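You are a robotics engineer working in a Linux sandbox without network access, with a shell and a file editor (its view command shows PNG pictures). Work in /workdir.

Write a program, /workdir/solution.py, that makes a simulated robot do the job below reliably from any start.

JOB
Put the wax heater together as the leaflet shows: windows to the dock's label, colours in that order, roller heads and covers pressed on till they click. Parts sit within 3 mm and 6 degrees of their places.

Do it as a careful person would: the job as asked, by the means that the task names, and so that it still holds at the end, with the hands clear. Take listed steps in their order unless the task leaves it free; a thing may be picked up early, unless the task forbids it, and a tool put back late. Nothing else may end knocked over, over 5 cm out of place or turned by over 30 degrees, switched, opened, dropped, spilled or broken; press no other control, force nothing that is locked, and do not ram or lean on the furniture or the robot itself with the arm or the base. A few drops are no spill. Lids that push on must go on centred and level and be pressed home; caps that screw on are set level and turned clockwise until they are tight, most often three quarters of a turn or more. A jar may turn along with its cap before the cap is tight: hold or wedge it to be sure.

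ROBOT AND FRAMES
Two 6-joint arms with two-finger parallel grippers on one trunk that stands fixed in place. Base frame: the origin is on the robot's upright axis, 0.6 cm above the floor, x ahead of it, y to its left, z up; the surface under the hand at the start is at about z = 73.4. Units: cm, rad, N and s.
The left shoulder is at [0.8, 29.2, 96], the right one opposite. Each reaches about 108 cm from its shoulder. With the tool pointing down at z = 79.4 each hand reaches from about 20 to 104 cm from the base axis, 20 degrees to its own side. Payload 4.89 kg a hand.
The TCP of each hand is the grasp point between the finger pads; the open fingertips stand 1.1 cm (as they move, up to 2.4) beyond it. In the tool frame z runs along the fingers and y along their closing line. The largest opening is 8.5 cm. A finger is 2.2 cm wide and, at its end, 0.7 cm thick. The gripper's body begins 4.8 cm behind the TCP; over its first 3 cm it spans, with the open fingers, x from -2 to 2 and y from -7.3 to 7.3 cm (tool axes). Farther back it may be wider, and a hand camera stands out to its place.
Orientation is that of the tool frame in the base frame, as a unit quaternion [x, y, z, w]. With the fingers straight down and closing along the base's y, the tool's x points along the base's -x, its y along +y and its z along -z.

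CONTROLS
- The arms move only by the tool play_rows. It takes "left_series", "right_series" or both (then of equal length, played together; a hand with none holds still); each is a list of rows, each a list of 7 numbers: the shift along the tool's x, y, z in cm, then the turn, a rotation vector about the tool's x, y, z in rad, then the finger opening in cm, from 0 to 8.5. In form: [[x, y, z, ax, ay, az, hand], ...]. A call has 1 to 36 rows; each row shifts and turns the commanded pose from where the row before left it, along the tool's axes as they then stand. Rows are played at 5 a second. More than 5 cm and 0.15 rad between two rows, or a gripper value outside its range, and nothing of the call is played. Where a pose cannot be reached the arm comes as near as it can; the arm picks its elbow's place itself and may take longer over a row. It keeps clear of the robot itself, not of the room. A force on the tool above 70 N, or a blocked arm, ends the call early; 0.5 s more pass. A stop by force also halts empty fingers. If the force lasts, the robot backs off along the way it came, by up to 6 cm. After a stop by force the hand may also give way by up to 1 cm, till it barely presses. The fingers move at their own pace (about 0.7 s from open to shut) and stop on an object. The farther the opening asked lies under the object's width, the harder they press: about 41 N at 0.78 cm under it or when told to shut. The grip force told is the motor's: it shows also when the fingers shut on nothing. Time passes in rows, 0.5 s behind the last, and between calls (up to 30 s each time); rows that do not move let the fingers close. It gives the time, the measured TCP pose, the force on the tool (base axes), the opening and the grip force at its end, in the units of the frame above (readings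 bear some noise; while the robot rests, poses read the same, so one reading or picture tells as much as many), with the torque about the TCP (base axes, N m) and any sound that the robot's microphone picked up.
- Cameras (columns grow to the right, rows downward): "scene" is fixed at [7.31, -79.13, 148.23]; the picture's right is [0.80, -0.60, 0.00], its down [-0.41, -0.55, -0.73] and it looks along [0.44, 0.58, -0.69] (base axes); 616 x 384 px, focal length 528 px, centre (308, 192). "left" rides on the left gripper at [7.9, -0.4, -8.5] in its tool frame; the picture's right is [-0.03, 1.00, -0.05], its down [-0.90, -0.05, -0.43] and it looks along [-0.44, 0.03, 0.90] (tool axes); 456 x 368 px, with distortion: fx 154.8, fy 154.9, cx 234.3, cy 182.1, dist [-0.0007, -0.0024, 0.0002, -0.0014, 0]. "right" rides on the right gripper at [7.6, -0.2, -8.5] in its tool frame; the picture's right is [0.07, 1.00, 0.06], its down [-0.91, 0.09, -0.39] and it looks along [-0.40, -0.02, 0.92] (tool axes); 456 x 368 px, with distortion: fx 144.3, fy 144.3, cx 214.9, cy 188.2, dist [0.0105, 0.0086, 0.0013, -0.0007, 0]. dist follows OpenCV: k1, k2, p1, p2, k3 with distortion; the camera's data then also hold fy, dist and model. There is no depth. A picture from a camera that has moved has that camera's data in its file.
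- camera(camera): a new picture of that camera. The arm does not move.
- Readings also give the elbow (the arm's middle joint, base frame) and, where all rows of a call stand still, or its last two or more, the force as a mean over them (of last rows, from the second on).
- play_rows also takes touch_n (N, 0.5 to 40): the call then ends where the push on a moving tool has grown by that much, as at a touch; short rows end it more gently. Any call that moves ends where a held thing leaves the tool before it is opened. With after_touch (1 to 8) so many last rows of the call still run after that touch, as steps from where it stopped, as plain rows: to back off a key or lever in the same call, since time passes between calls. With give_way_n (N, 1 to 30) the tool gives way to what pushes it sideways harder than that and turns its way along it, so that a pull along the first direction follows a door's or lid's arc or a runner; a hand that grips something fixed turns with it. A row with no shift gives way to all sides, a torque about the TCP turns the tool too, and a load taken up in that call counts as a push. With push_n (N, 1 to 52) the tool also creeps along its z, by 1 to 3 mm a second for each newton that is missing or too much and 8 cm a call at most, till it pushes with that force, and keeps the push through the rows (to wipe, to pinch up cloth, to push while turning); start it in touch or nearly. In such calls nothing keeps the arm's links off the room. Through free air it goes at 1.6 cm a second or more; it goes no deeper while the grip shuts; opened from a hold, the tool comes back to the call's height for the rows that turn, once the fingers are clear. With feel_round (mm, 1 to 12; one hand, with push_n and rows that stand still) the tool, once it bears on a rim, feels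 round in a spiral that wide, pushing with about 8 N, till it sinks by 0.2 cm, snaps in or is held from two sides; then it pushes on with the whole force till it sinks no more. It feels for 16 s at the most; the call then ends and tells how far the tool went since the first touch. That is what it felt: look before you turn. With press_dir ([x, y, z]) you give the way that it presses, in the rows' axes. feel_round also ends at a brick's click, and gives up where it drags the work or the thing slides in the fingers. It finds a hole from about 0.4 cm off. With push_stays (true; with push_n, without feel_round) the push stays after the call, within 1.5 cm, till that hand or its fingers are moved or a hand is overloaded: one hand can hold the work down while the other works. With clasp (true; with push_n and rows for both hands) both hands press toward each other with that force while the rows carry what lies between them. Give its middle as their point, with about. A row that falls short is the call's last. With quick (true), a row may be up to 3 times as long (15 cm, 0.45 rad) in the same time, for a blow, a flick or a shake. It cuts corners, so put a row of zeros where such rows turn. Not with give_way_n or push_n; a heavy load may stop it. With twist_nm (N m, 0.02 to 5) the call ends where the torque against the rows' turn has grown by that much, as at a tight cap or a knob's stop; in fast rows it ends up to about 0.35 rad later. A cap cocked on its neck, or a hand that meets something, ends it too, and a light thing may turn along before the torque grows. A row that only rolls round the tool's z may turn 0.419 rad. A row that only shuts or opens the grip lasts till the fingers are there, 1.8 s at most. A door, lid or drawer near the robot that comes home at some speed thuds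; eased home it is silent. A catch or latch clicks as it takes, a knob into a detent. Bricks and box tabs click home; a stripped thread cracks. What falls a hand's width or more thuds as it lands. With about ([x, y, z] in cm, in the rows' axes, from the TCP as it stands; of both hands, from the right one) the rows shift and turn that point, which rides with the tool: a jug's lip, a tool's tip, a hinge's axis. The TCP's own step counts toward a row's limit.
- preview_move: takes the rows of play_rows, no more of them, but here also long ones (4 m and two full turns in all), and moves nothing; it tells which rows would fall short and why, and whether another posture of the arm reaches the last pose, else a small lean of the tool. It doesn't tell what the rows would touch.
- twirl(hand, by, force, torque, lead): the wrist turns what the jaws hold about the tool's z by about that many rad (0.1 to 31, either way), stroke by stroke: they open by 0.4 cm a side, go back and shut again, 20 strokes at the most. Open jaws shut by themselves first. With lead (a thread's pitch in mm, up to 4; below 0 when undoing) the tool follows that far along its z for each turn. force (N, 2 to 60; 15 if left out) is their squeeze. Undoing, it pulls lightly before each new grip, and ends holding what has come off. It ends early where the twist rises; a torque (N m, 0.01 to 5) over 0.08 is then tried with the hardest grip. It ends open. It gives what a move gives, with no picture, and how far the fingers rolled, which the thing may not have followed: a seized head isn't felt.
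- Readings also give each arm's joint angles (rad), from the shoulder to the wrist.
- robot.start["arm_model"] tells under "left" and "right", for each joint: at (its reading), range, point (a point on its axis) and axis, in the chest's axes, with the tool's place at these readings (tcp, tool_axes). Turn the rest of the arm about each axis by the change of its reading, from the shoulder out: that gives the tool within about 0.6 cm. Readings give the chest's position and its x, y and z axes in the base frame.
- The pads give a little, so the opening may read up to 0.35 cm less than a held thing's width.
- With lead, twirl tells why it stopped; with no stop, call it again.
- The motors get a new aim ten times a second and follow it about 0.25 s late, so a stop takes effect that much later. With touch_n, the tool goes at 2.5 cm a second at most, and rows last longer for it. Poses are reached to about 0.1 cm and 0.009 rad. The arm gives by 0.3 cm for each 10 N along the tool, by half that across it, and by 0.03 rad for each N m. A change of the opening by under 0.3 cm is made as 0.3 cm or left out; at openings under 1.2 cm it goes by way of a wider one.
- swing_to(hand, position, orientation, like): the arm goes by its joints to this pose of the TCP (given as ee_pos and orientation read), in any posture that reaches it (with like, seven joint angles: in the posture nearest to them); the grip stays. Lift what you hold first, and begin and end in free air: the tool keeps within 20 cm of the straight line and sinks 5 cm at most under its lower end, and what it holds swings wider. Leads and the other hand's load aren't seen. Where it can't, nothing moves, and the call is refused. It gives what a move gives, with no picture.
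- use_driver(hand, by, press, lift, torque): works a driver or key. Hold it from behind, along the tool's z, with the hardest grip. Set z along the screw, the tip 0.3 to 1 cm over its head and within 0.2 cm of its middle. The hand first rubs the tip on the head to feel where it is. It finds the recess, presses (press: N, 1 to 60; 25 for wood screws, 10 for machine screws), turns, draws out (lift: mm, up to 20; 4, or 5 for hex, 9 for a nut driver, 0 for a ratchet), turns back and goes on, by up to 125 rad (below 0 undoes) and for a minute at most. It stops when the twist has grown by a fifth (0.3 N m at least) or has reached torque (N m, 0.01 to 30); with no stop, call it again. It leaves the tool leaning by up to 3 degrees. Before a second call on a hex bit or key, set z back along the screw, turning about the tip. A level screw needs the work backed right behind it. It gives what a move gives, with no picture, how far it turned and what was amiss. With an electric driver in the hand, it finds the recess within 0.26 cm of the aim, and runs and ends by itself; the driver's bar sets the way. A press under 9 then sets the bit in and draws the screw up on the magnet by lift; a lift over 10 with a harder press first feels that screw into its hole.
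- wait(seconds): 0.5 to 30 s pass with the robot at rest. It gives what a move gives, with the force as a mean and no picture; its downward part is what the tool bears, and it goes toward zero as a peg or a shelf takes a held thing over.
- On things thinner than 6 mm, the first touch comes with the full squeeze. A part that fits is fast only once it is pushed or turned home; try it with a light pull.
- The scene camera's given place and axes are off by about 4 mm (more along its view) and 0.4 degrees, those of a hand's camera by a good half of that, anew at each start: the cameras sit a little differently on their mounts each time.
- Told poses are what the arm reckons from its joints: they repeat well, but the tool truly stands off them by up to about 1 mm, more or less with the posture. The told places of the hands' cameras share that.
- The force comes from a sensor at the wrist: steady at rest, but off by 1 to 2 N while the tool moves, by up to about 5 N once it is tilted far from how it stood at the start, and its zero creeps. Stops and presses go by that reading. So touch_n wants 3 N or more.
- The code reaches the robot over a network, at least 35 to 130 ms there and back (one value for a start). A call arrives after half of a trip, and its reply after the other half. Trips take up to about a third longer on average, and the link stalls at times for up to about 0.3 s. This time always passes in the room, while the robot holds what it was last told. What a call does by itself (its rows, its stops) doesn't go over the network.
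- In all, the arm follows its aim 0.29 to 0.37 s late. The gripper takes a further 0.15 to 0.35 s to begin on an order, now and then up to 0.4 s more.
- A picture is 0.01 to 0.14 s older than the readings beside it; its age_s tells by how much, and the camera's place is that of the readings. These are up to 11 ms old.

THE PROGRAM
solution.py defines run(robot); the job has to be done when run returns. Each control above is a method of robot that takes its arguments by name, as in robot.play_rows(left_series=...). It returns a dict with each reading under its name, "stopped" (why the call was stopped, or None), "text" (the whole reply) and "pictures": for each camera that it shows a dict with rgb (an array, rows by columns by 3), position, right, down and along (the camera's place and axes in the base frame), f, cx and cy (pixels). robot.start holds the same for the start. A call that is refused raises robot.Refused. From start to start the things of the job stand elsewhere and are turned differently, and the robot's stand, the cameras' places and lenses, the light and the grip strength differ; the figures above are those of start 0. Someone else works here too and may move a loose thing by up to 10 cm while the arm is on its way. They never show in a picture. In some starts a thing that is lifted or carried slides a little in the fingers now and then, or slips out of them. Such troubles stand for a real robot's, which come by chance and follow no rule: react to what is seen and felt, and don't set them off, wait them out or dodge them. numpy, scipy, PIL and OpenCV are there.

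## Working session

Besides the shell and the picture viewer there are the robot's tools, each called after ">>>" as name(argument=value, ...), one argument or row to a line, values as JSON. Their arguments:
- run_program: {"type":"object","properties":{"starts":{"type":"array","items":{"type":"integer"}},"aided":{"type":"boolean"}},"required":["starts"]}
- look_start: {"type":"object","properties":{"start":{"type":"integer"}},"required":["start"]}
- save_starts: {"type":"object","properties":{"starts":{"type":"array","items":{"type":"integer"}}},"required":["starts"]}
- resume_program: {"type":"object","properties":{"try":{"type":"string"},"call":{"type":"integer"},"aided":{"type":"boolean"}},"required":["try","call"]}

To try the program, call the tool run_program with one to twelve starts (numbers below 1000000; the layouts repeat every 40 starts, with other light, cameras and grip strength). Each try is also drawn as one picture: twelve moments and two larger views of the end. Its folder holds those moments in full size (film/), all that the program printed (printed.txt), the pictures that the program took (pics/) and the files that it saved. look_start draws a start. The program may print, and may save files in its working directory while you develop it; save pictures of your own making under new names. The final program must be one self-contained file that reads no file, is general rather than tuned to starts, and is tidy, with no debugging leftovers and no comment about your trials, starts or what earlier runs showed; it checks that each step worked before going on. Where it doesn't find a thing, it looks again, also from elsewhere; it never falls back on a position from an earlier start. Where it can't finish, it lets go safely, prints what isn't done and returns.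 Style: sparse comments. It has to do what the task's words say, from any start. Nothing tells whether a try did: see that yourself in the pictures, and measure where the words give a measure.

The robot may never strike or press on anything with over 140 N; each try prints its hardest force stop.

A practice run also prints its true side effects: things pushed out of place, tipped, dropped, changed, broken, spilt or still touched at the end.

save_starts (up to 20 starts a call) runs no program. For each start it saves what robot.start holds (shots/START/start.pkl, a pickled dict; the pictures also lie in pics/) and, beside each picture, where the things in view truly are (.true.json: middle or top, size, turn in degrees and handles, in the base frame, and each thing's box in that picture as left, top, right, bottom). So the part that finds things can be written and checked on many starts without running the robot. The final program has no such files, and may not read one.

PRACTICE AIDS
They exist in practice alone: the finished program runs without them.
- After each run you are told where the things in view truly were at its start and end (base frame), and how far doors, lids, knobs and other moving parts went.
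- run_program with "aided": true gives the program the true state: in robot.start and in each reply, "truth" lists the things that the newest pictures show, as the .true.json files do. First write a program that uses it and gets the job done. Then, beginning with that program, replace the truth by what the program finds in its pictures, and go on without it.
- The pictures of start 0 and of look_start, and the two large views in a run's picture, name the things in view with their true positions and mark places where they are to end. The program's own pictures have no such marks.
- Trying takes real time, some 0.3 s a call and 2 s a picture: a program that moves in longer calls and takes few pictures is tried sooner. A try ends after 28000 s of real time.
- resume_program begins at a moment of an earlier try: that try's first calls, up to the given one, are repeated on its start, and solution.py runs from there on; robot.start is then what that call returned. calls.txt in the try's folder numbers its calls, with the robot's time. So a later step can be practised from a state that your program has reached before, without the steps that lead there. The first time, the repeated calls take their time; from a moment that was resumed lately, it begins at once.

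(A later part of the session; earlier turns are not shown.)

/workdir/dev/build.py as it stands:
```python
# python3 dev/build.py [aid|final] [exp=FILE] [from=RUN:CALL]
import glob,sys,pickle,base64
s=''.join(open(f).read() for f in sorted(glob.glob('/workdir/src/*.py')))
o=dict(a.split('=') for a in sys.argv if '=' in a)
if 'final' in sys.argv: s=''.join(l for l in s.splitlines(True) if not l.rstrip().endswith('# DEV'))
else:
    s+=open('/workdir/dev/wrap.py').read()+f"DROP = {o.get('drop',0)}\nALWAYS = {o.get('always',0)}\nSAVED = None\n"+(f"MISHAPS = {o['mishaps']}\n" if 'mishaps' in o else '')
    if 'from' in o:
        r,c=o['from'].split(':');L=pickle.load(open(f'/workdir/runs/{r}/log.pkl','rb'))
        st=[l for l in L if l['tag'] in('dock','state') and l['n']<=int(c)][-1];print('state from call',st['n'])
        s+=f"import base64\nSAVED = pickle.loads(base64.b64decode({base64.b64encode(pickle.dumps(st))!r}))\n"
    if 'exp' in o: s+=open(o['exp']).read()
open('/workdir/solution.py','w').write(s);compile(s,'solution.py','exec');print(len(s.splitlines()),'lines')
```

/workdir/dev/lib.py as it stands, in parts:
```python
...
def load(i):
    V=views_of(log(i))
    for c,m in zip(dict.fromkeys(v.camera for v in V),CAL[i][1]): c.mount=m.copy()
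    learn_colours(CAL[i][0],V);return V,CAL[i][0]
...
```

```bash
cd /workdir && python3 dev/build.py final && python3 dev/lint.py | head -20; wc -l solution.py; ls dev; ls shots | wc -l
```

```text
1939 lines
attrs never read set()
undefined run {'trouble'}
undefined play {'refusal'}
undefined work {'trouble'}
False False
1939 solution.py
across.py
across2.py
build.py
c1.py
c2.py
c3.py
c4.py
clicks.py
covers.py
data.py
edit.py
ends.py
ev.sh
ex1.py
ex2.py
ex3.py
ex4.py
forces.py
h1.py
heads.py
leaf.py
lib.py
lint.py
mini.py
mock.py
mont.py
moved.py
msgs.py
pics.py
rect0.py
slides.py
src_v1
src_v2
src_v3
src_v4
src_v5
stack.py
stack0.py
stats.py
t_head.py
t_hold.py
t_inhand.py
t_locate.py
t_miss.py
t_mouth.py
t_mouth2.py
t_plan.py
t_purple.py
t_search.py
t_seated.py
t_stacks.py
t_take.py
t_take2.py
trace.py
v0.py
where.py
wrap.py
x1.py
x2.py
x20.py
x3.py
100
```

```bash
cd /workdir && cat src/h_job.py
```

```text
# ---------------------------------------------------------------- the job

ORDER = (1, 0, 2)
TASKS = [(kind or CARTRIDGES[slot], slot) for kind in (HEATER, None, HEAD, COVER) for slot in ORDER]
PECKS = np.array([(0, 0), (0, 0), (0.22, 0), (-0.22, 0), (0, 0.2), (0, -0.2),
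                  (0, 0), (0.22, 0.2), (-0.22, 0.2), (0.22, -0.2), (-0.22, -0.2), (0.45, 0), (-0.45, 0),
                  (0, 0), (0, 0.4), (0, -0.4), (0.7, 0), (-0.7, 0)])
GLANCES = np.array([spin(Z, roll) @ spin(X, aside) @ spin(Y, 11)
                    for aside in (0, -18, 18, -36, 36) for roll in range(0, 360, 30)])
MISHAPS = 7


def slip(kind, eye, before, after):
    """How far a held part's foot has moved, in units of what the hand's camera can tell."""
    foot = -Z * kind.size / 2
    move, sight = apply(after, foot) - apply(before, foot), unit(apply(before, foot) - eye)
    return np.hypot(norm(cross(move, sight)) / 0.22, move @ sight / (0.8 if kind is HEAD else 0.35))


def viewpoints(target, bearing, rise, distance):
    """Frames at a place beside the target, each turned like a tool whose camera sees the target from there."""
    away = apply(spin(Z, bearing) @ spin(Y, -rise), X)
    return shift(*target + distance * away) @ turn(turn_between(Z, away)) @ spin(Y, 180) @ GLANCES


class Job:
    def __init__(self, robot):
        self.rig = Rig(robot)
        self.arms = self.rig.arms
        self.bench = self.active = None
        self.held = self.hold = None
        self.todo, self.misses, self.sweeps, self.searching = list(TASKS), [], 0, False

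    def tasks(self):
        """What is left of the step at hand."""
        return [task for task in self.todo if task[0].step == self.todo[0][0].step]

    # moving about

    def pose(self, arm):
        return self.rig.tool(arm.hand)

    def layer(self):
        """The height up to which things that have been moved unseen may stand."""
        return 11.2 if any(kind.step < 2 for kind, _ in self.todo) else 3.5

    def towers(self):
        """The space above the open seats, as long as a part that is not accounted for may stand there."""
        return [self.bench.dock @ shift(SLOTS[slot], 0, kind.mouth) @ span((-4.5, 4.5), (-2.5, 2.5), (0, kind.size[2]))
                for kind, slot in self.tasks() if self.searching]

    def roomy(self, arm, tools):
        layer = self.bench.dock @ span((-52, 60), (-26, 30), (TABLE, self.layer()))
        return arm.clearance(tools, OPEN, [*self.bench.obstacles(), *self.towers(), layer])

    def way(self, arm, start, goal, opening, part=None, hold=None):
        """An empty hand keeps high; a part is carried low, away from the table's edge and from the leaflet."""
        def risk(points):
            x, y, z = np.moveaxis(apply(inv(self.bench.dock), points), -1, 0)
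            low = 10 * np.clip(self.layer() + 1.5 - z, 0, 1)
            if part is None:
                return low
            edge = np.exp(np.minimum(0.2 * z + 1 - np.minimum(y + 24.8, x + 53) / 4, 1))
            return z / 10 + 8 * edge + np.maximum(y, 0) / 3 + low * self.searching

        obstacles, towers = self.bench.obstacles(part), [] if part else self.towers()
        wary = towers and route(arm, start, goal, opening, np.vstack([obstacles, towers]), risk)
        return wary or route(arm, start, goal, opening, obstacles, risk, part and hold @ part.kind.box)

    def go(self, arm, goal):
        """Move one arm to a pose, with the other one parked; tells whether there was a way."""
        opening = max(self.rig.asked[arm.hand], round(self.rig.opening(arm.hand), 1))
        way = self.way(arm, self.pose(arm), goal, opening, self.held, self.hold)
        if way is None:
            return False
        if self.active not in (None, arm):
            self.park()
        self.active = arm
        self.rig.follow(arm, way)
        return True

    def park(self):
        if self.active and not self.go(self.active, self.active.park):
            raise Trouble('no free way to park an arm')
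        self.active = None

    def back_off(self, distance):
        self.rig.give_way(self.active)
        tool = self.pose(self.active)
        path = slid(tool, way_out(tool), np.linspace(0, distance, 6))
        path = path[np.isfinite(self.active.stretch(path))]
        if len(path):
            self.rig.follow(self.active, path[-1:])

    def open_wide(self, arm):
        """Open the fingers out of the camera's way, where there is room for that."""
        if arm.clearance(self.pose(arm), OPEN, self.bench.obstacles()) > 0.5:
            self.rig.asked[arm.hand] = OPEN

    def look_from(self, arm, tool):
        self.open_wide(arm)
        if not self.go(arm, tool):
            return None
        if self.rig.asked[arm.hand] != OPEN:
            self.rig.grip(arm.hand, OPEN)
        return self.rig.look(arm.hand)

    # looking

    def find_dock(self):
        views, dock = [], None
        for arm in self.arms:
            self.rig.follow(arm, [shift(z=max(112 - self.pose(arm)[2, 3], 0)) @ self.pose(arm), arm.park])
        for x, y, lean, least in ((60, 16, 12, 0.6), (45, 20, 0, 0.45), (75, 10, 20, 0.2)):
            for arm in self.arms:
                self.rig.follow(arm, [shift(x, arm.sign * y, 112) @ spin(Y, 180 - lean)])
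                views.append(self.rig.look(arm.hand))
                self.rig.follow(arm, [arm.park])
            dock = spot_dock(views, least)
            if dock is not None:
                break
        else:
            raise Trouble('the dock was not found')
        self.measure_dock(dock, views)
        views += self.sweep([(0, -13, 23, 0, 20), (3, 0, 25, 75, 0), (-3, 0, 25, -75, 0)])
        self.measure_dock(self.bench.dock, views)
        note('dock', dock=self.bench.dock, cameras={h: vars(c) for h, c in self.rig.cameras.items()})  # DEV
        return views

    def measure_dock(self, dock, views):
        dock = calibrate(dock, views)
        learn_colours(dock, views)
        self.bench = Bench(self.arms, dock, leaflet_box(dock, views))

    def sweep(self, extra=()):
        """Pictures of the whole table, each half by the nearer hand, from a little elsewhere each time."""
        views, aside = [], (0, 3, -3)[self.sweeps % 3]
        self.sweeps += 1
        spots = ((41, -20), (41, 4), (24, 4), (24, -20), (7, -20), (7, 4))
        stands = [(x + aside, y + aside, 31, 0, -5) for x, y in spots]
        for arm in sorted(self.arms, key=lambda arm: arm is not self.active):
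            for x, y, z, yaw, lean in [*stands, *extra]:
                inward, tipping = (1, 0) if y < -15 else (-1, 0 if yaw else 2.5)
                tools = np.array([self.bench.dock @ shift(-arm.sign * x, y + inward * back, z)
                                  @ spin(Z, 90 - arm.sign * yaw) @ spin(Y, 180 - lean - tipping * back)
                                  @ shift(*-arm.eye) for back in range(0, 25, 2)])
                looks = (self.look_from(arm, tool) for tool in tools[self.roomy(arm, tools) > 1])
                views += itertools.islice(filter(None, looks), 1)
        return views

    def survey(self, views=None):
        """Find all loose parts anew, looking again from elsewhere while some are missing."""
        self.searching = True
        views = views or self.sweep()
        self.check_stacks(views)
        keep(self, 'survey', len(views))  # DEV
        if not self.bench.locate(self.todo, views):
            views += self.sweep()
            keep(self, 'survey', len(views))  # DEV
            self.bench.locate(self.todo, views)
        self.searching = len(self.bench.loose()) < len(self.todo)

    def check_stacks(self, views):
        """Put the tasks back for which these pictures show no part in its seat, or one the wrong way round."""
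        for part in self.bench.tops():
            pose = self.bench.out_of_seat(part, nearest_views(views, part.pose))
            if pose is not None:
                note('REDO', part.kind.name, part.slot)  # DEV
                self.todo = [task for task in TASKS if task in self.todo or task == (part.kind, part.slot)]
                part.pose, part.slot = pose, None

    def look_at(self, target, bearing, near, screens):
        """A close, slanting picture of a point from one side, or None."""
        stands, options = list(itertools.product((0, 4, 9), (50, 62, 76))), []
        tools = np.vstack([viewpoints(target, bearing, rise, near + far)[:36] for far, rise in stands])
        costs = np.repeat([3 * far + 1.3 * (rise - 50) for far, rise in stands], 36)
        costs += 50 * hidden(target, place(tools), screens)
        for arm in self.arms:
            own = tools @ shift(*-arm.eye)
            total = costs + arm.length(self.pose(arm), own) + 15 * (arm is not self.active)
            usable = (tilt(own) < 0.95) & (self.roomy(arm, own) > 2.1)
            options += [(total[k], arm, own[k]) for k in np.flatnonzero(usable)]
        options.sort(key=lambda option: option[0])
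        return next(filter(None, (self.look_from(arm, tool) for _, arm, tool in options[:5])), None)

    def side_ways(self, arm, screens):
        """Yields ways for the free arm to where it sees the held part across the holding hand's line of sight."""
        tool, shape = self.pose(self.active), self.held.kind.shape
        points = apply(tool @ self.hold, shape.corner)
        target, options = points.mean(0), []
        sight = unit(target - apply(tool, self.active.eye))
        for bearing, rise, distance in itertools.product(range(0, 360, 15), (10, 25, 40), (14, 18, 23, 29, 36)):
            tools = viewpoints(target, bearing, rise, distance)
            eye = place(tools[0])
            seen = 1 - hidden(eye, points, screens).mean()
            options.append((seen * norm(cross(sight, unit(target - eye))) / (distance + 15), tools @ shift(*-arm.eye)))
        for _, tools in sorted(options, key=lambda option: -option[0])[:250]:
            tools = tools[(tilt(tools) < 1.05) & np.isfinite(arm.stretch(tools))]
            tools = tools[self.roomy(arm, tools) > 2.1] if len(tools) else tools
            if len(tools):
                yield self.way(arm, self.pose(arm), tools[arm.length(self.pose(arm), tools).argmin()], OPEN)

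    def look_across(self, screens):
        """A picture of the held part by the other hand's camera, or None."""
        rig, tool = self.rig, self.pose(self.active)
        arm, = (arm for arm in self.arms if arm is not self.active)
        arm.mind(self.active, tool, tool @ self.hold @ self.held.kind.box)
        screens = [*screens, *self.active.links(tool)[0], tool @ self.active.gripper(OPEN)[-1]]
        way, passed = next(filter(None, itertools.islice(self.side_ways(arm, screens), 8)), None), [arm.park]
        arm.mind(self.active, self.active.park)
        if way is None:
            return None
        rig.asked[arm.hand] = OPEN
        try:
            for waypoint in way:
                rig.follow(arm, [waypoint])
                passed.append(waypoint)
            return rig.look(arm.hand)
        except Trouble:
            return None
        finally:
            rig.follow(arm, passed[::-1])

    def inspect(self, part):
        """Look at a part from close by to get its exact pose and which way round it lies."""
        kind, dock, others, views = part.kind, self.bench.dock, self.bench.others(part), []
        level = part.pose[:3, abs(part.pose[2, :3]).argmin()]
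        for first in (45, 0):
            bearings = np.degrees(np.arctan2(level[1], level[0])) + first + np.arange(0, 360, 90)
            views += filter(None, [self.look_at(place(part.pose), bearing, 15 + 0.7 * kind.size[2], others)
                                   for bearing in bearings])
            if len(views) < 2:
                continue
            fit, margin = examine(kind, part.pose, dock, views, others)
            if fit.share < kind.sure + 0.1:
                fits = [fit, *tumbled(self.bench.glow(kind, views, part), place(part.pose), dock, others)]
                fit, margin = examine(kind, max(fits, key=lambda fit: fit.evidence).pose, dock, views, others)
            note('inspect', kind.name, len(views), round(fit.share, 2), round(margin, 2), before=part.pose, pose=fit.pose, others=others)  # DEV
            if fit.share < 0.3:
                break
            if margin > 1.2 or not first:
                part.pose = fit.pose
                return
        raise Lost(f'the {kind.name} is not where it was seen')

    # handling

    def take(self, part, transfer):
        """Grip a part; tells whether there was a way to it and on to its goal."""
        arm, grasp, rig, bench, kind = transfer.arm, transfer.grasp, self.rig, self.bench, part.kind
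        tool, hover = part.pose @ grasp.pose, shift(z=kind.depth + HOVER) @ transfer.goal @ grasp.pose
        if not self.way(arm, tool, hover, grasp.width, part, inv(grasp.pose)):
            return False
        up, pad = way_out(tool), tool @ arm.gripper(transfer.before)[0]
        rise = (apply(part.box, CUBE) @ up).max() - (apply(pad, CUBE) @ up).min() + 1.5
        rig.asked[arm.hand] = transfer.before
        if not self.go(arm, shift(*rise * up) @ tool):
            return False
        share = bench.shown(part, [rig.look(arm.hand)])
        note('hover', part.kind.name, round(share, 2), arm.hand, 'xyz'[grasp.axis], round(np.degrees(tilt(tool))), round(np.degrees(tilt(hover))), round(grasp.area, 1), pose=part.pose, others=self.bench.others(part))  # DEV
        if share < 0.12:
            raise Lost(f'the {kind.name} has been moved')
        self.misses.append(tool)
        if rig.probe(arm.hand, tool, 7) and (place(self.pose(arm)) - place(tool)) @ up > 0.25:
            raise Lost('the fingers met something')
        if abs(rig.grip(arm.hand, 0) - grasp.width) > 0.4:
            rig.grip(arm.hand, transfer.before)
            raise Lost('the grip missed')
        self.misses.pop()
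        self.held, self.hold = part, inv(self.pose(arm)) @ part.pose
        self.hold[:3, :3], self.hold[1, 3] = grasp.pose[:3, :3].T, 0
        return True

    def watch_hold(self, tolerance):
        """Follow the held part if it has slid in the fingers, by a second picture where there is doubt."""
        arm, kind, tool = self.active, self.held.kind, self.pose(self.active)
        screens = [*tool @ gripper_boxes(self.rig.opening(arm.hand) + 0.3), *self.bench.dock @ SCREENS,
                   *boxes_near(self.bench.others(self.held), tool, 15)]
        views = [self.rig.look(arm.hand)]
        seen, share = fit_in_hand(kind, views, self.hold, screens)
        note('carried', kind.name, self.rig.opening(arm.hand), round(share, 2), round(slip(kind, arm.eye, self.hold, seen), 1), pose=tool @ self.hold)  # DEV
        if kind is HEAD or slip(kind, arm.eye, self.hold, seen) >= tolerance:
            views += filter(None, [self.look_across(screens)])
            seen, share = fit_in_hand(kind, views, self.hold, screens)
            note('across', kind.name, len(views), round(norm(views[-1].eye - place(tool @ seen))), round(share, 2), round(slip(kind, arm.eye, self.hold, seen), 1), pose=tool @ seen, hold=self.hold, screens=screens)  # DEV
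        if share > 0.45 and slip(kind, arm.eye, self.hold, seen) > (tolerance if len(views) > 1 else 2.5):
            self.hold = seen
            note('SLID', kind.name, pose=tool @ self.hold)  # DEV

    def bring(self, goal, height):
        """Carry the held part to this height above a goal."""
        if not self.go(self.active, shift(z=height) @ goal @ inv(self.hold)):
            raise Trouble('no free way for the ' + self.held.kind.name)
        self.check_grip()

    def check_grip(self):
        if self.rig.opening(self.active.hand) < 1:
            raise Lost(f'the {self.held.kind.name} slipped out')

    def let_go(self, pose, opening):
        self.rig.grip(self.active.hand, opening)
        part, self.held = self.held, None
        part.pose = pose
        self.back_off(4.5)
        if part.kind.clicks: self.rig.look(self.active.hand)  # DEV
        note('released', part.kind.name, pose=part.pose)  # DEV

    def set_down(self, goal, opening, height=HOVER):
        self.bring(goal, height)
        self.rig.probe(self.active.hand, shift(z=-1) @ goal @ inv(self.hold), 4, 0.15)
        self.held.moves += 1
        self.let_go(goal, opening)

    def above(self, target):
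        return (self.pose(self.active) - target)[2, 3]

    def tell(self, what, target):  # DEV
        rig, hand = self.rig, self.active.hand  # DEV
        note('  ' + what, self.bench.dock[:3, :3].T @ (place(rig.tool(hand)) - place(target)), rig.state[hand + '_ft_force'], rig.clicked, (rig.state['stopped'] or '')[:17])  # DEV
    # DEV
    def enters(self, target):
        """Lower the tool toward its target, pushing harder only while it sinks; tells whether the part went in."""
        kind, rig, hand = self.held.kind, self.rig, self.active.hand
        rig.probe(hand, shift(z=self.above(target)) @ target, 5, 0.2)
        self.tell('over', target)  # DEV
        rig.probe(hand, shift(z=kind.depth - 0.6) @ target, 4, 0.15)
        self.tell('mouth', target)  # DEV
        for force in kind.nudges:
            touch = min(self.above(target), kind.depth if kind in CARTRIDGES else np.inf)
            if not rig.clicked and (kind is HEAD or touch > kind.depth - 0.35):
                rig.press(hand, force, target[2, 3])
                self.tell('light', target)  # DEV
                if self.above(target) > touch - 0.1 and not rig.clicked:
                    return False
        if kind is not HEAD and self.above(target) > 0.3:
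            rig.probe(hand, target, 35 if kind in CARTRIDGES else 12, 0.3)
            self.tell('lower', target)  # DEV
            inside = self.above(target) < min(kind.depth - 1.1, kind.tight + 0.9)
            return inside and not strayed(rig.tool(hand), target)
        if self.above(target) < -1.2 and not rig.clicked:
            raise Lost(f'there is no seat under the {kind.name}')
        return True

    def push_on(self, target):
        """Push the held part on toward the tool's target; tells whether it is home."""
        kind, rig = self.held.kind, self.rig
        for force in kind.pushes:
            clicked = rig.clicked
            if self.above(target) < (0.15 if clicked else -0.5):
                break
            rig.press(self.active.hand, force, target[2, 3])
            self.tell('press', target)  # DEV
            if clicked or (not kind.clicks and self.above(target) < 0.15):
                break
        return rig.clicked if kind.clicks else abs(self.above(target)) < (0.9 if kind is HEATER else 0.25)

    def find_mouth(self, goal):
        """Peck with the held part until it goes into its seat, or has caught so that the seat lifts along."""
        kind, rig, hand = self.held.kind, self.rig, self.active.hand
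        rig.clicked = False
        for count, (across, along) in enumerate(PECKS * (0.6 if kind is HEAD else 1)):
            if count in (0, 1, 6, 13):
                self.watch_hold(0 if count else 1)
            width = abs(self.hold[1, :3]) @ kind.size
            if rig.opening(hand) < width - 0.5 or contact(kind, inv(self.hold), width)[0] < 0.8:
                raise Trouble(f'the {kind.name} is barely held')
            target, weight = goal @ inv(self.hold), rig.weigh(hand)
            entered = self.enters(shift(*across * cross(Z, target[:3, 1]) + along * target[:3, 1]) @ target)
            self.check_grip()
            if entered:
                return
            height = self.above(target)
            note('PECK', kind.name, round(height, 2))  # DEV
            self.back_off(1.2 + max(kind.depth - height, 0))
            if rig.weigh(hand) > weight + (0.85 if kind in CARTRIDGES else 1.6):
                note('CAUGHT', kind.name)  # DEV
                return
            if kind is COVER and count >= 3 and height > kind.depth - 0.45:
                raise Trouble('the cover is not held with its open end down')
        raise Lost(f'the {kind.name} does not go into its seat')

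    def seat(self, goal, opening):
        part = self.held
        self.bring(goal, part.kind.depth + HOVER)
        self.find_mouth(goal)
        target = goal @ inv(self.hold)
        home = self.push_on(target)
        self.check_grip()
        drift = np.clip(0.75 * place(self.pose(self.active) - target)[:2], -0.12, 0.12)
        self.let_go(shift(*drift) @ goal, opening)
        if not home or not (part.kind.clicks or self.bench.shown(part, [self.rig.look(self.active.hand)]) > 0.27):
            self.press_home(part, goal, part.kind.tight)

    def press_home(self, part, seat, height):
        """Press with the fingertips on a part that stands up to `height` above its seat."""
        rig, kind = self.rig, part.kind
        part.pose, rig.clicked = shift(z=height) @ seat, False
        arms = sorted(self.arms, key=lambda arm: arm is not self.active)
        opening, yaws = (4.6, (90, -90)) if kind is HEATER else (0, (0, 180, 90, -90))
        for lean, arm, yaw in itertools.product((0, 10, -10, 20, -20), arms, yaws):
            tool = (shift(z=kind.size[2] / 2 + abs(lean) / 70) @ seat @ spin(X, lean) @ spin(Z, yaw) @ spin(Y, 180)
                    @ shift(z=-fingertip(opening)))
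            room = arm.clearance(tool, opening, self.bench.obstacles(part))
            if room > 0.1 and self.go(arm, shift(z=height + 2) @ tool):
                rig.grip(arm.hand, opening)
                rig.probe(arm.hand, shift(z=-0.6) @ tool, 5, 0.25)
                for force in (*kind.nudges, *kind.pushes):
                    if not rig.clicked:
                        rig.press(arm.hand, force, tool[2, 3])
                left = self.pose(arm)[2, 3] - tool[2, 3]
                note('PRESSED', kind.name, round(left, 2), rig.clicked)  # DEV
                part.pose = shift(z=max(left, 0)) @ seat
                self.back_off(3)
                if rig.clicked or -0.35 < left < (0.03 if kind.clicks else 0.25):
                    part.pose = seat
                    return
                break
        raise Lost(f'the {kind.name} is not home')

    def missed(self, tool):
        """How often a grasp much like this one has failed."""
        return sum(norm(place(tool - miss)) < 1.2 and abs(np.diag(inv(miss) @ tool)).min() > 0.95
                   for miss in self.misses)

    def carry(self, part, ways, put):
        """Take a part by the first of the ways that the arm can go, and put it there."""
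        for transfer in itertools.islice((way for way in ways if self.missed(part.pose @ way.grasp.pose) < 2), 40):
            if self.take(part, transfer):
                put(transfer.goal, transfer.after)
                return True
        return False

    def put_aside(self):
        """Set the held part down in the open, from high enough for it to hang askew."""
        arm, part = self.active, self.held
        width, obstacles = round(self.rig.opening(arm.hand), 1), self.bench.obstacles(part)
        height = 2 + 0.6 * part.kind.size.max()
        for goal in sorted(sum(self.bench.free_poses(part), []), key=lambda goal: tilt(goal @ inv(self.hold)) > 1):
            way = approach(arm, goal @ inv(self.hold), width, obstacles, (1.4, 0.7), height)
            if way and self.go(arm, shift(z=height) @ goal @ inv(self.hold)):
                return self.set_down(goal, way[1], height)
        return self.set_down(part.pose, width + 0.9, height)

    def get_clear(self):
        """After a mishap, take the hand back and empty it."""
        arm = self.active
        if arm is None:
            return
        self.rig.play(arm.hand, np.zeros((8, 6)))
        if self.rig.opening(arm.hand) < 1:
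            self.held = None
        self.back_off(3)
        if self.held:
            self.watch_hold(0)
            self.put_aside()

    def make_room(self, part, slot):
        """Set a part down in the open, or else a neighbour that is in the way."""
        bench = self.bench
        for least in (0.25, -0.1):
            for other in [part, *bench.blockers(part, least)]:
                if other.moves < 3 and bench.can_take(other, least):
                    if other is not part:
                        self.inspect(other)
                    note('MOVE', other.kind.name, least)  # DEV
                    if self.carry(other, bench.to_free_spot(other, slot, least), self.set_down):
                        return
        raise Lost('there is no room to take the ' + part.kind.name)

    def choose(self):
        """The part and the slot that are easiest to do now."""
        options = []
        for kind, slot in dict(reversed(self.tasks())).items():
            for part in self.bench.loose(kind):
                transfer = next(self.bench.to_seat(part, slot, enough=0.5), None)
                cost = transfer.cost + (transfer.arm is not self.active) if transfer else 99 - self.bench.can_take(part)
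                on_dock = gaps(part.box, self.bench.dock @ DOCK_BODY @ np.diag([1, 1, 12, 1])).min() < 0
                options.append((cost - 200 * on_dock, len(options), part, slot))
        if not options:
            raise Lost('no part for this step is in sight')
        return min(options)[2:]

    def advance(self):
        """Seat one part of the step at hand, or make room for that."""
        part, slot = self.choose()
        anew = self.bench.doubts(part) % 2
        self.bench.letdowns.append((part.kind, place(part.pose)))
        self.inspect(part)
        for kind, other in self.tasks():
            seat = self.bench.sits_in(part, other) if kind is part.kind and not anew else None
            if seat is not None:
                self.press_home(part, seat, (part.pose - seat)[2, 3])
                part.slot = other
        if part.slot is None and self.carry(part, self.bench.to_seat(part, slot), self.seat):
            part.slot = slot
        if part.slot is None:
            self.make_room(part, slot)
        else:
            self.todo.remove((part.kind, part.slot))
        self.bench.letdowns.pop()

    def clear_the_dock(self):
        """Move away the parts that could no longer be taken once the stacks stand."""
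        for part in filter(self.bench.gets_shut_in, self.bench.loose()):
            self.inspect(part)
            if self.bench.gets_shut_in(part) and self.bench.can_take(part):
                note('MOVE', part.kind.name, 'early')  # DEV
                self.carry(part, self.bench.to_free_spot(part, 1, 0.25), self.set_down)

    def check_windows(self):
        """Look at the seated heaters from the label's side."""
        dock = self.bench.dock
        view = self.look_at(apply(dock, 7 * Z), np.degrees(np.arctan2(-dock[1, 1], -dock[0, 1])), 22, [])
        self.check_stacks([view] if view else self.sweep())

    def work(self):
        restore(self)  # DEV
        if self.bench is None:
            self.survey(self.find_dock())
        mishaps, cleared, troubled, lost = 0, False, False, False
        for _ in range(70):
            if not self.todo or mishaps > MISHAPS:
                return
            try:
                if troubled:
                    self.get_clear()
                if lost:
                    self.survey()
                troubled, lost, before = False, False, list(self.todo)
                keep(self)  # DEV
                if not cleared and before[0][0] is HEATER:
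                    self.clear_the_dock()
                    cleared = True
                self.advance()
                if before[0][0] is HEATER and self.todo[0][0] is not HEATER:
                    self.check_windows()
                if len(self.todo) < len(before):
                    mishaps = 0
            except Trouble as trouble:
                note('TROUBLE', trouble)  # DEV
                mishaps, lost, troubled = mishaps + 1, troubled or isinstance(trouble, Lost), True

    def empty_hand(self):
        """As a last resort, put down what is still held on whatever lies under it."""
        if self.held:
            hand = self.active.hand
            self.rig.probe(hand, shift(z=-30) @ self.rig.tool(hand), 4)
            self.let_go(self.rig.tool(hand) @ self.hold, min(self.rig.opening(hand) + 1.4, OPEN))

    def leave(self):
        if self.active:
            self.open_wide(self.active)
        self.park()


def run(robot):
    job = Job(robot)
    for stage in (job.work, job.get_clear, job.empty_hand, job.leave):
        try:
            stage()
        except Trouble as trouble:
            print('Stopped:', trouble)
    if job.todo:
        print('Not done:', ', '.join(f'{kind.name} {slot + 1}' for kind, slot in job.todo))
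```

```bash
cd /workdir && cat dev/t_purple.py | head -40; grep -n "def purple" -A22 src/b_shapes.py; grep -n "def spot_dock" -A32 src/e_search.py; ls shots/1000 shots/1000/pics
```

```text
import os;os.environ['OPENBLAS_NUM_THREADS']='1'
exec(open('/workdir/dev/lib.py').read())
if not os.path.exists('/workdir/data/first.pkl'):
    D={}
    for r in sorted(glob.glob('/workdir/runs/01[6-9]*/log.pkl')+glob.glob('/workdir/runs/02*/log.pkl')):
        L=pickle.load(open(r,'rb'));P=[l for l in L if l['tag']=='pic'][2:];T=[t for l in P[:8] for t in l['truth'] if t['name']=='heater dock']
        P=list(itertools.takewhile(lambda l:abs(l['state'][l['cam']+'_ee_pos'][2]-112)<.4,P))[:6]
        if T and len(P)>1: D[int(r.split('start')[1][:-8])]=P,T[0]
    pickle.dump(D,open('/workdir/data/first.pkl','wb'))
D=pickle.load(open('/workdir/data/first.pkl','rb'));_r=rectangles;S=[]
def rectangles(*a): o=_r(*a);S.extend(x[0] for x in o);return o
def one(s):
    P,t=D[s];V=views_of(P)
    for n in range(2,len(V)+1,2):
        S.clear();d=spot_dock(V[:n],.35)
        if d is not None: break
    return round(float(max(S,default=0)),2),s,n,None if d is None else round(float(norm(place(d)+1.8*Z-t['centre'])),1),round(t['centre'][0])
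R=sorted(pmap(one,list(D)));print(len(R),R[:8],R[len(R)//2],sorted(R,key=lambda r:r[3] or 0)[-4:])
5:def purple(view):
6-    logs = np.log(view.rgb)
7-    chroma = logs - logs[..., 1:2]
8-    clear, light = view.clear > 0, logs.mean(2)
9-    cast = np.median(chroma[clear & (light >= np.percentile(light[clear], 95))], 0)
10-    grey = clear & (np.ptp(chroma - cast, axis=2) < 0.25)
11-    red, _, blue = np.moveaxis(chroma - np.median(chroma[grey], 0), 2, 0)
12-    return (blue > 0.25) & (blue > red) & (red > 0.05)
13-
14-
15-def dock_glow(view):
16-    return view.rgb @ np.float32([0, -0.7, 1])
17-
18-
19-def channels(view):
20-    """Red, green and blue, scaled so that the board reads 1."""
21-    return np.moveaxis(view.rgb / view.camera.board, 2, 0)
22-
23-
24-def white(view):
25-    return np.maximum(channels(view).min(0), 0.7)
26-
27-
29:def spot_dock(views, least):
30-    """Rough pose of the dock, label toward the robot, or None."""
31-    found = []
32-    for top in np.arange(76.5, 81.6, 1.0):
33-        plane = grid((20, 110), (-45, 45), top, 0.5)
34-        layers = np.array([view.values(view.map(purple), plane) for view in views])
35-        image = np.nansum(layers, 0) / (np.isfinite(layers).sum(0) + 0.2)
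36-        found += [(score, angle, *plane[r, c])
37-                  for score, r, c, angle in rectangles(image, (23.6, 7.6), 0.5, 1, 5.0, 2.5)]
38-    if not found or max(found)[0] < least:
39-        return None
40-    _, angle, x, y, top = max(found)
41-    return shift(x, y, top - 3.6) @ spin(Z, angle - 180)
42-
43-
44-def usual_colour(views, points):
45-    colours = np.vstack([view.values(view.rgb, points[norm(points - view.eye, axis=2) < 50]) for view in views])
46-    return np.ma.median(np.ma.masked_invalid(colours), 0).filled(np.median(views[0].raw))
47-
48-
49-def learn_colours(dock, views):
50-    """Note how each camera renders the board and the mat."""
51-    board = apply(dock, grid((-28, 28), (-20, 10), 0, 1.0))
52-    mat = apply(dock, np.vstack([grid(xs, (-20, 15), TABLE, 1.0) for xs in ((-48, -33), (33, 48))]))
53-    for camera in {view.camera for view in views}:
54-        own = [view for view in views if view.camera is camera]
55-        camera.board, camera.mat = usual_colour(own, board), usual_colour(own, mat)
56-
57-
58-def nearest_views(views, pose, count=8):
59-    seeing = [view for view in views if view.sees(place(pose)[None])[0]]
60-    return sorted(seeing, key=lambda view: norm(view.eye - place(pose)))[:count]
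61-
shots/1000:
pics
start.pkl

shots/1000/pics:
000_left.json
000_left.png
000_left.true.json
000_right.json
000_right.png
000_right.true.json
000_scene.json
000_scene.png
000_scene.true.json
```

```bash
cd /workdir && cat > /tmp/ext.py <<'E'
import pickle,glob,numpy as np,cv2
R=[]
for s in range(1000,1060):
    d=pickle.load(open(f'shots/{s}/start.pkl','rb'))
    for c in('left','right'):
        a=d['pictures'][c]['rgb'].astype(float)
        m=a[:250].reshape(-1,3); b=m[m.mean(1)>np.percentile(m.mean(1),80)].mean(0)
        g=a.mean(2); hp=g-cv2.GaussianBlur(g,(0,0),1.5)
        R.append((s,c,np.log(b[2]/b[0]),np.log(b[1]*2/(b[0]+b[2])),m.mean(),(m>=254).mean(),np.median(abs(hp)),np.percentile(abs(hp),99.5)/m.mean()))
for i,n in enumerate(['b/r','g','mean','sat','grain','sharp']):
    S=sorted(R,key=lambda r:r[2+i]);print(n,[(r[0],r[1][0],round(r[2+i],2).item()) for r in S[:3]+S[60:61]+S[-3:]])
E
python3 /tmp/ext.py
```

```text
b/r [(1026, 'r', -0.4), (1006, 'r', -0.39), (1015, 'r', -0.36), (1040, 'r', -0.19), (1043, 'l', -0.03), (1039, 'l', -0.03), (1009, 'l', -0.02)]
g [(1015, 'l', -0.14), (1002, 'l', -0.09), (1017, 'l', -0.09), (1001, 'l', -0.01), (1046, 'r', 0.08), (1021, 'r', 0.08), (1006, 'r', 0.11)]
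mean [(1033, 'r', 64.97), (1021, 'l', 70.22), (1034, 'l', 71.41), (1042, 'r', 91.4), (1052, 'r', 130.91), (1046, 'r', 131.7), (1036, 'r', 139.76)]
sat [(1000, 'l', 0.0), (1000, 'r', 0.0), (1001, 'l', 0.0), (1038, 'l', 0.0), (1004, 'l', 0.02), (1011, 'l', 0.02), (1036, 'r', 0.05)]
grain [(1037, 'l', 0.6), (1016, 'r', 0.64), (1015, 'l', 0.68), (1027, 'r', 1.17), (1013, 'r', 1.99), (1048, 'r', 2.05), (1036, 'r', 2.11)]
sharp [(1040, 'r', 0.22), (1024, 'r', 0.22), (1027, 'l', 0.22), (1036, 'r', 0.42), (1029, 'r', 0.62), (1033, 'l', 0.64), (1058, 'l', 0.64)]
```

```bash
cd /workdir && python3 dev/build.py
```

```text
2030 lines
```

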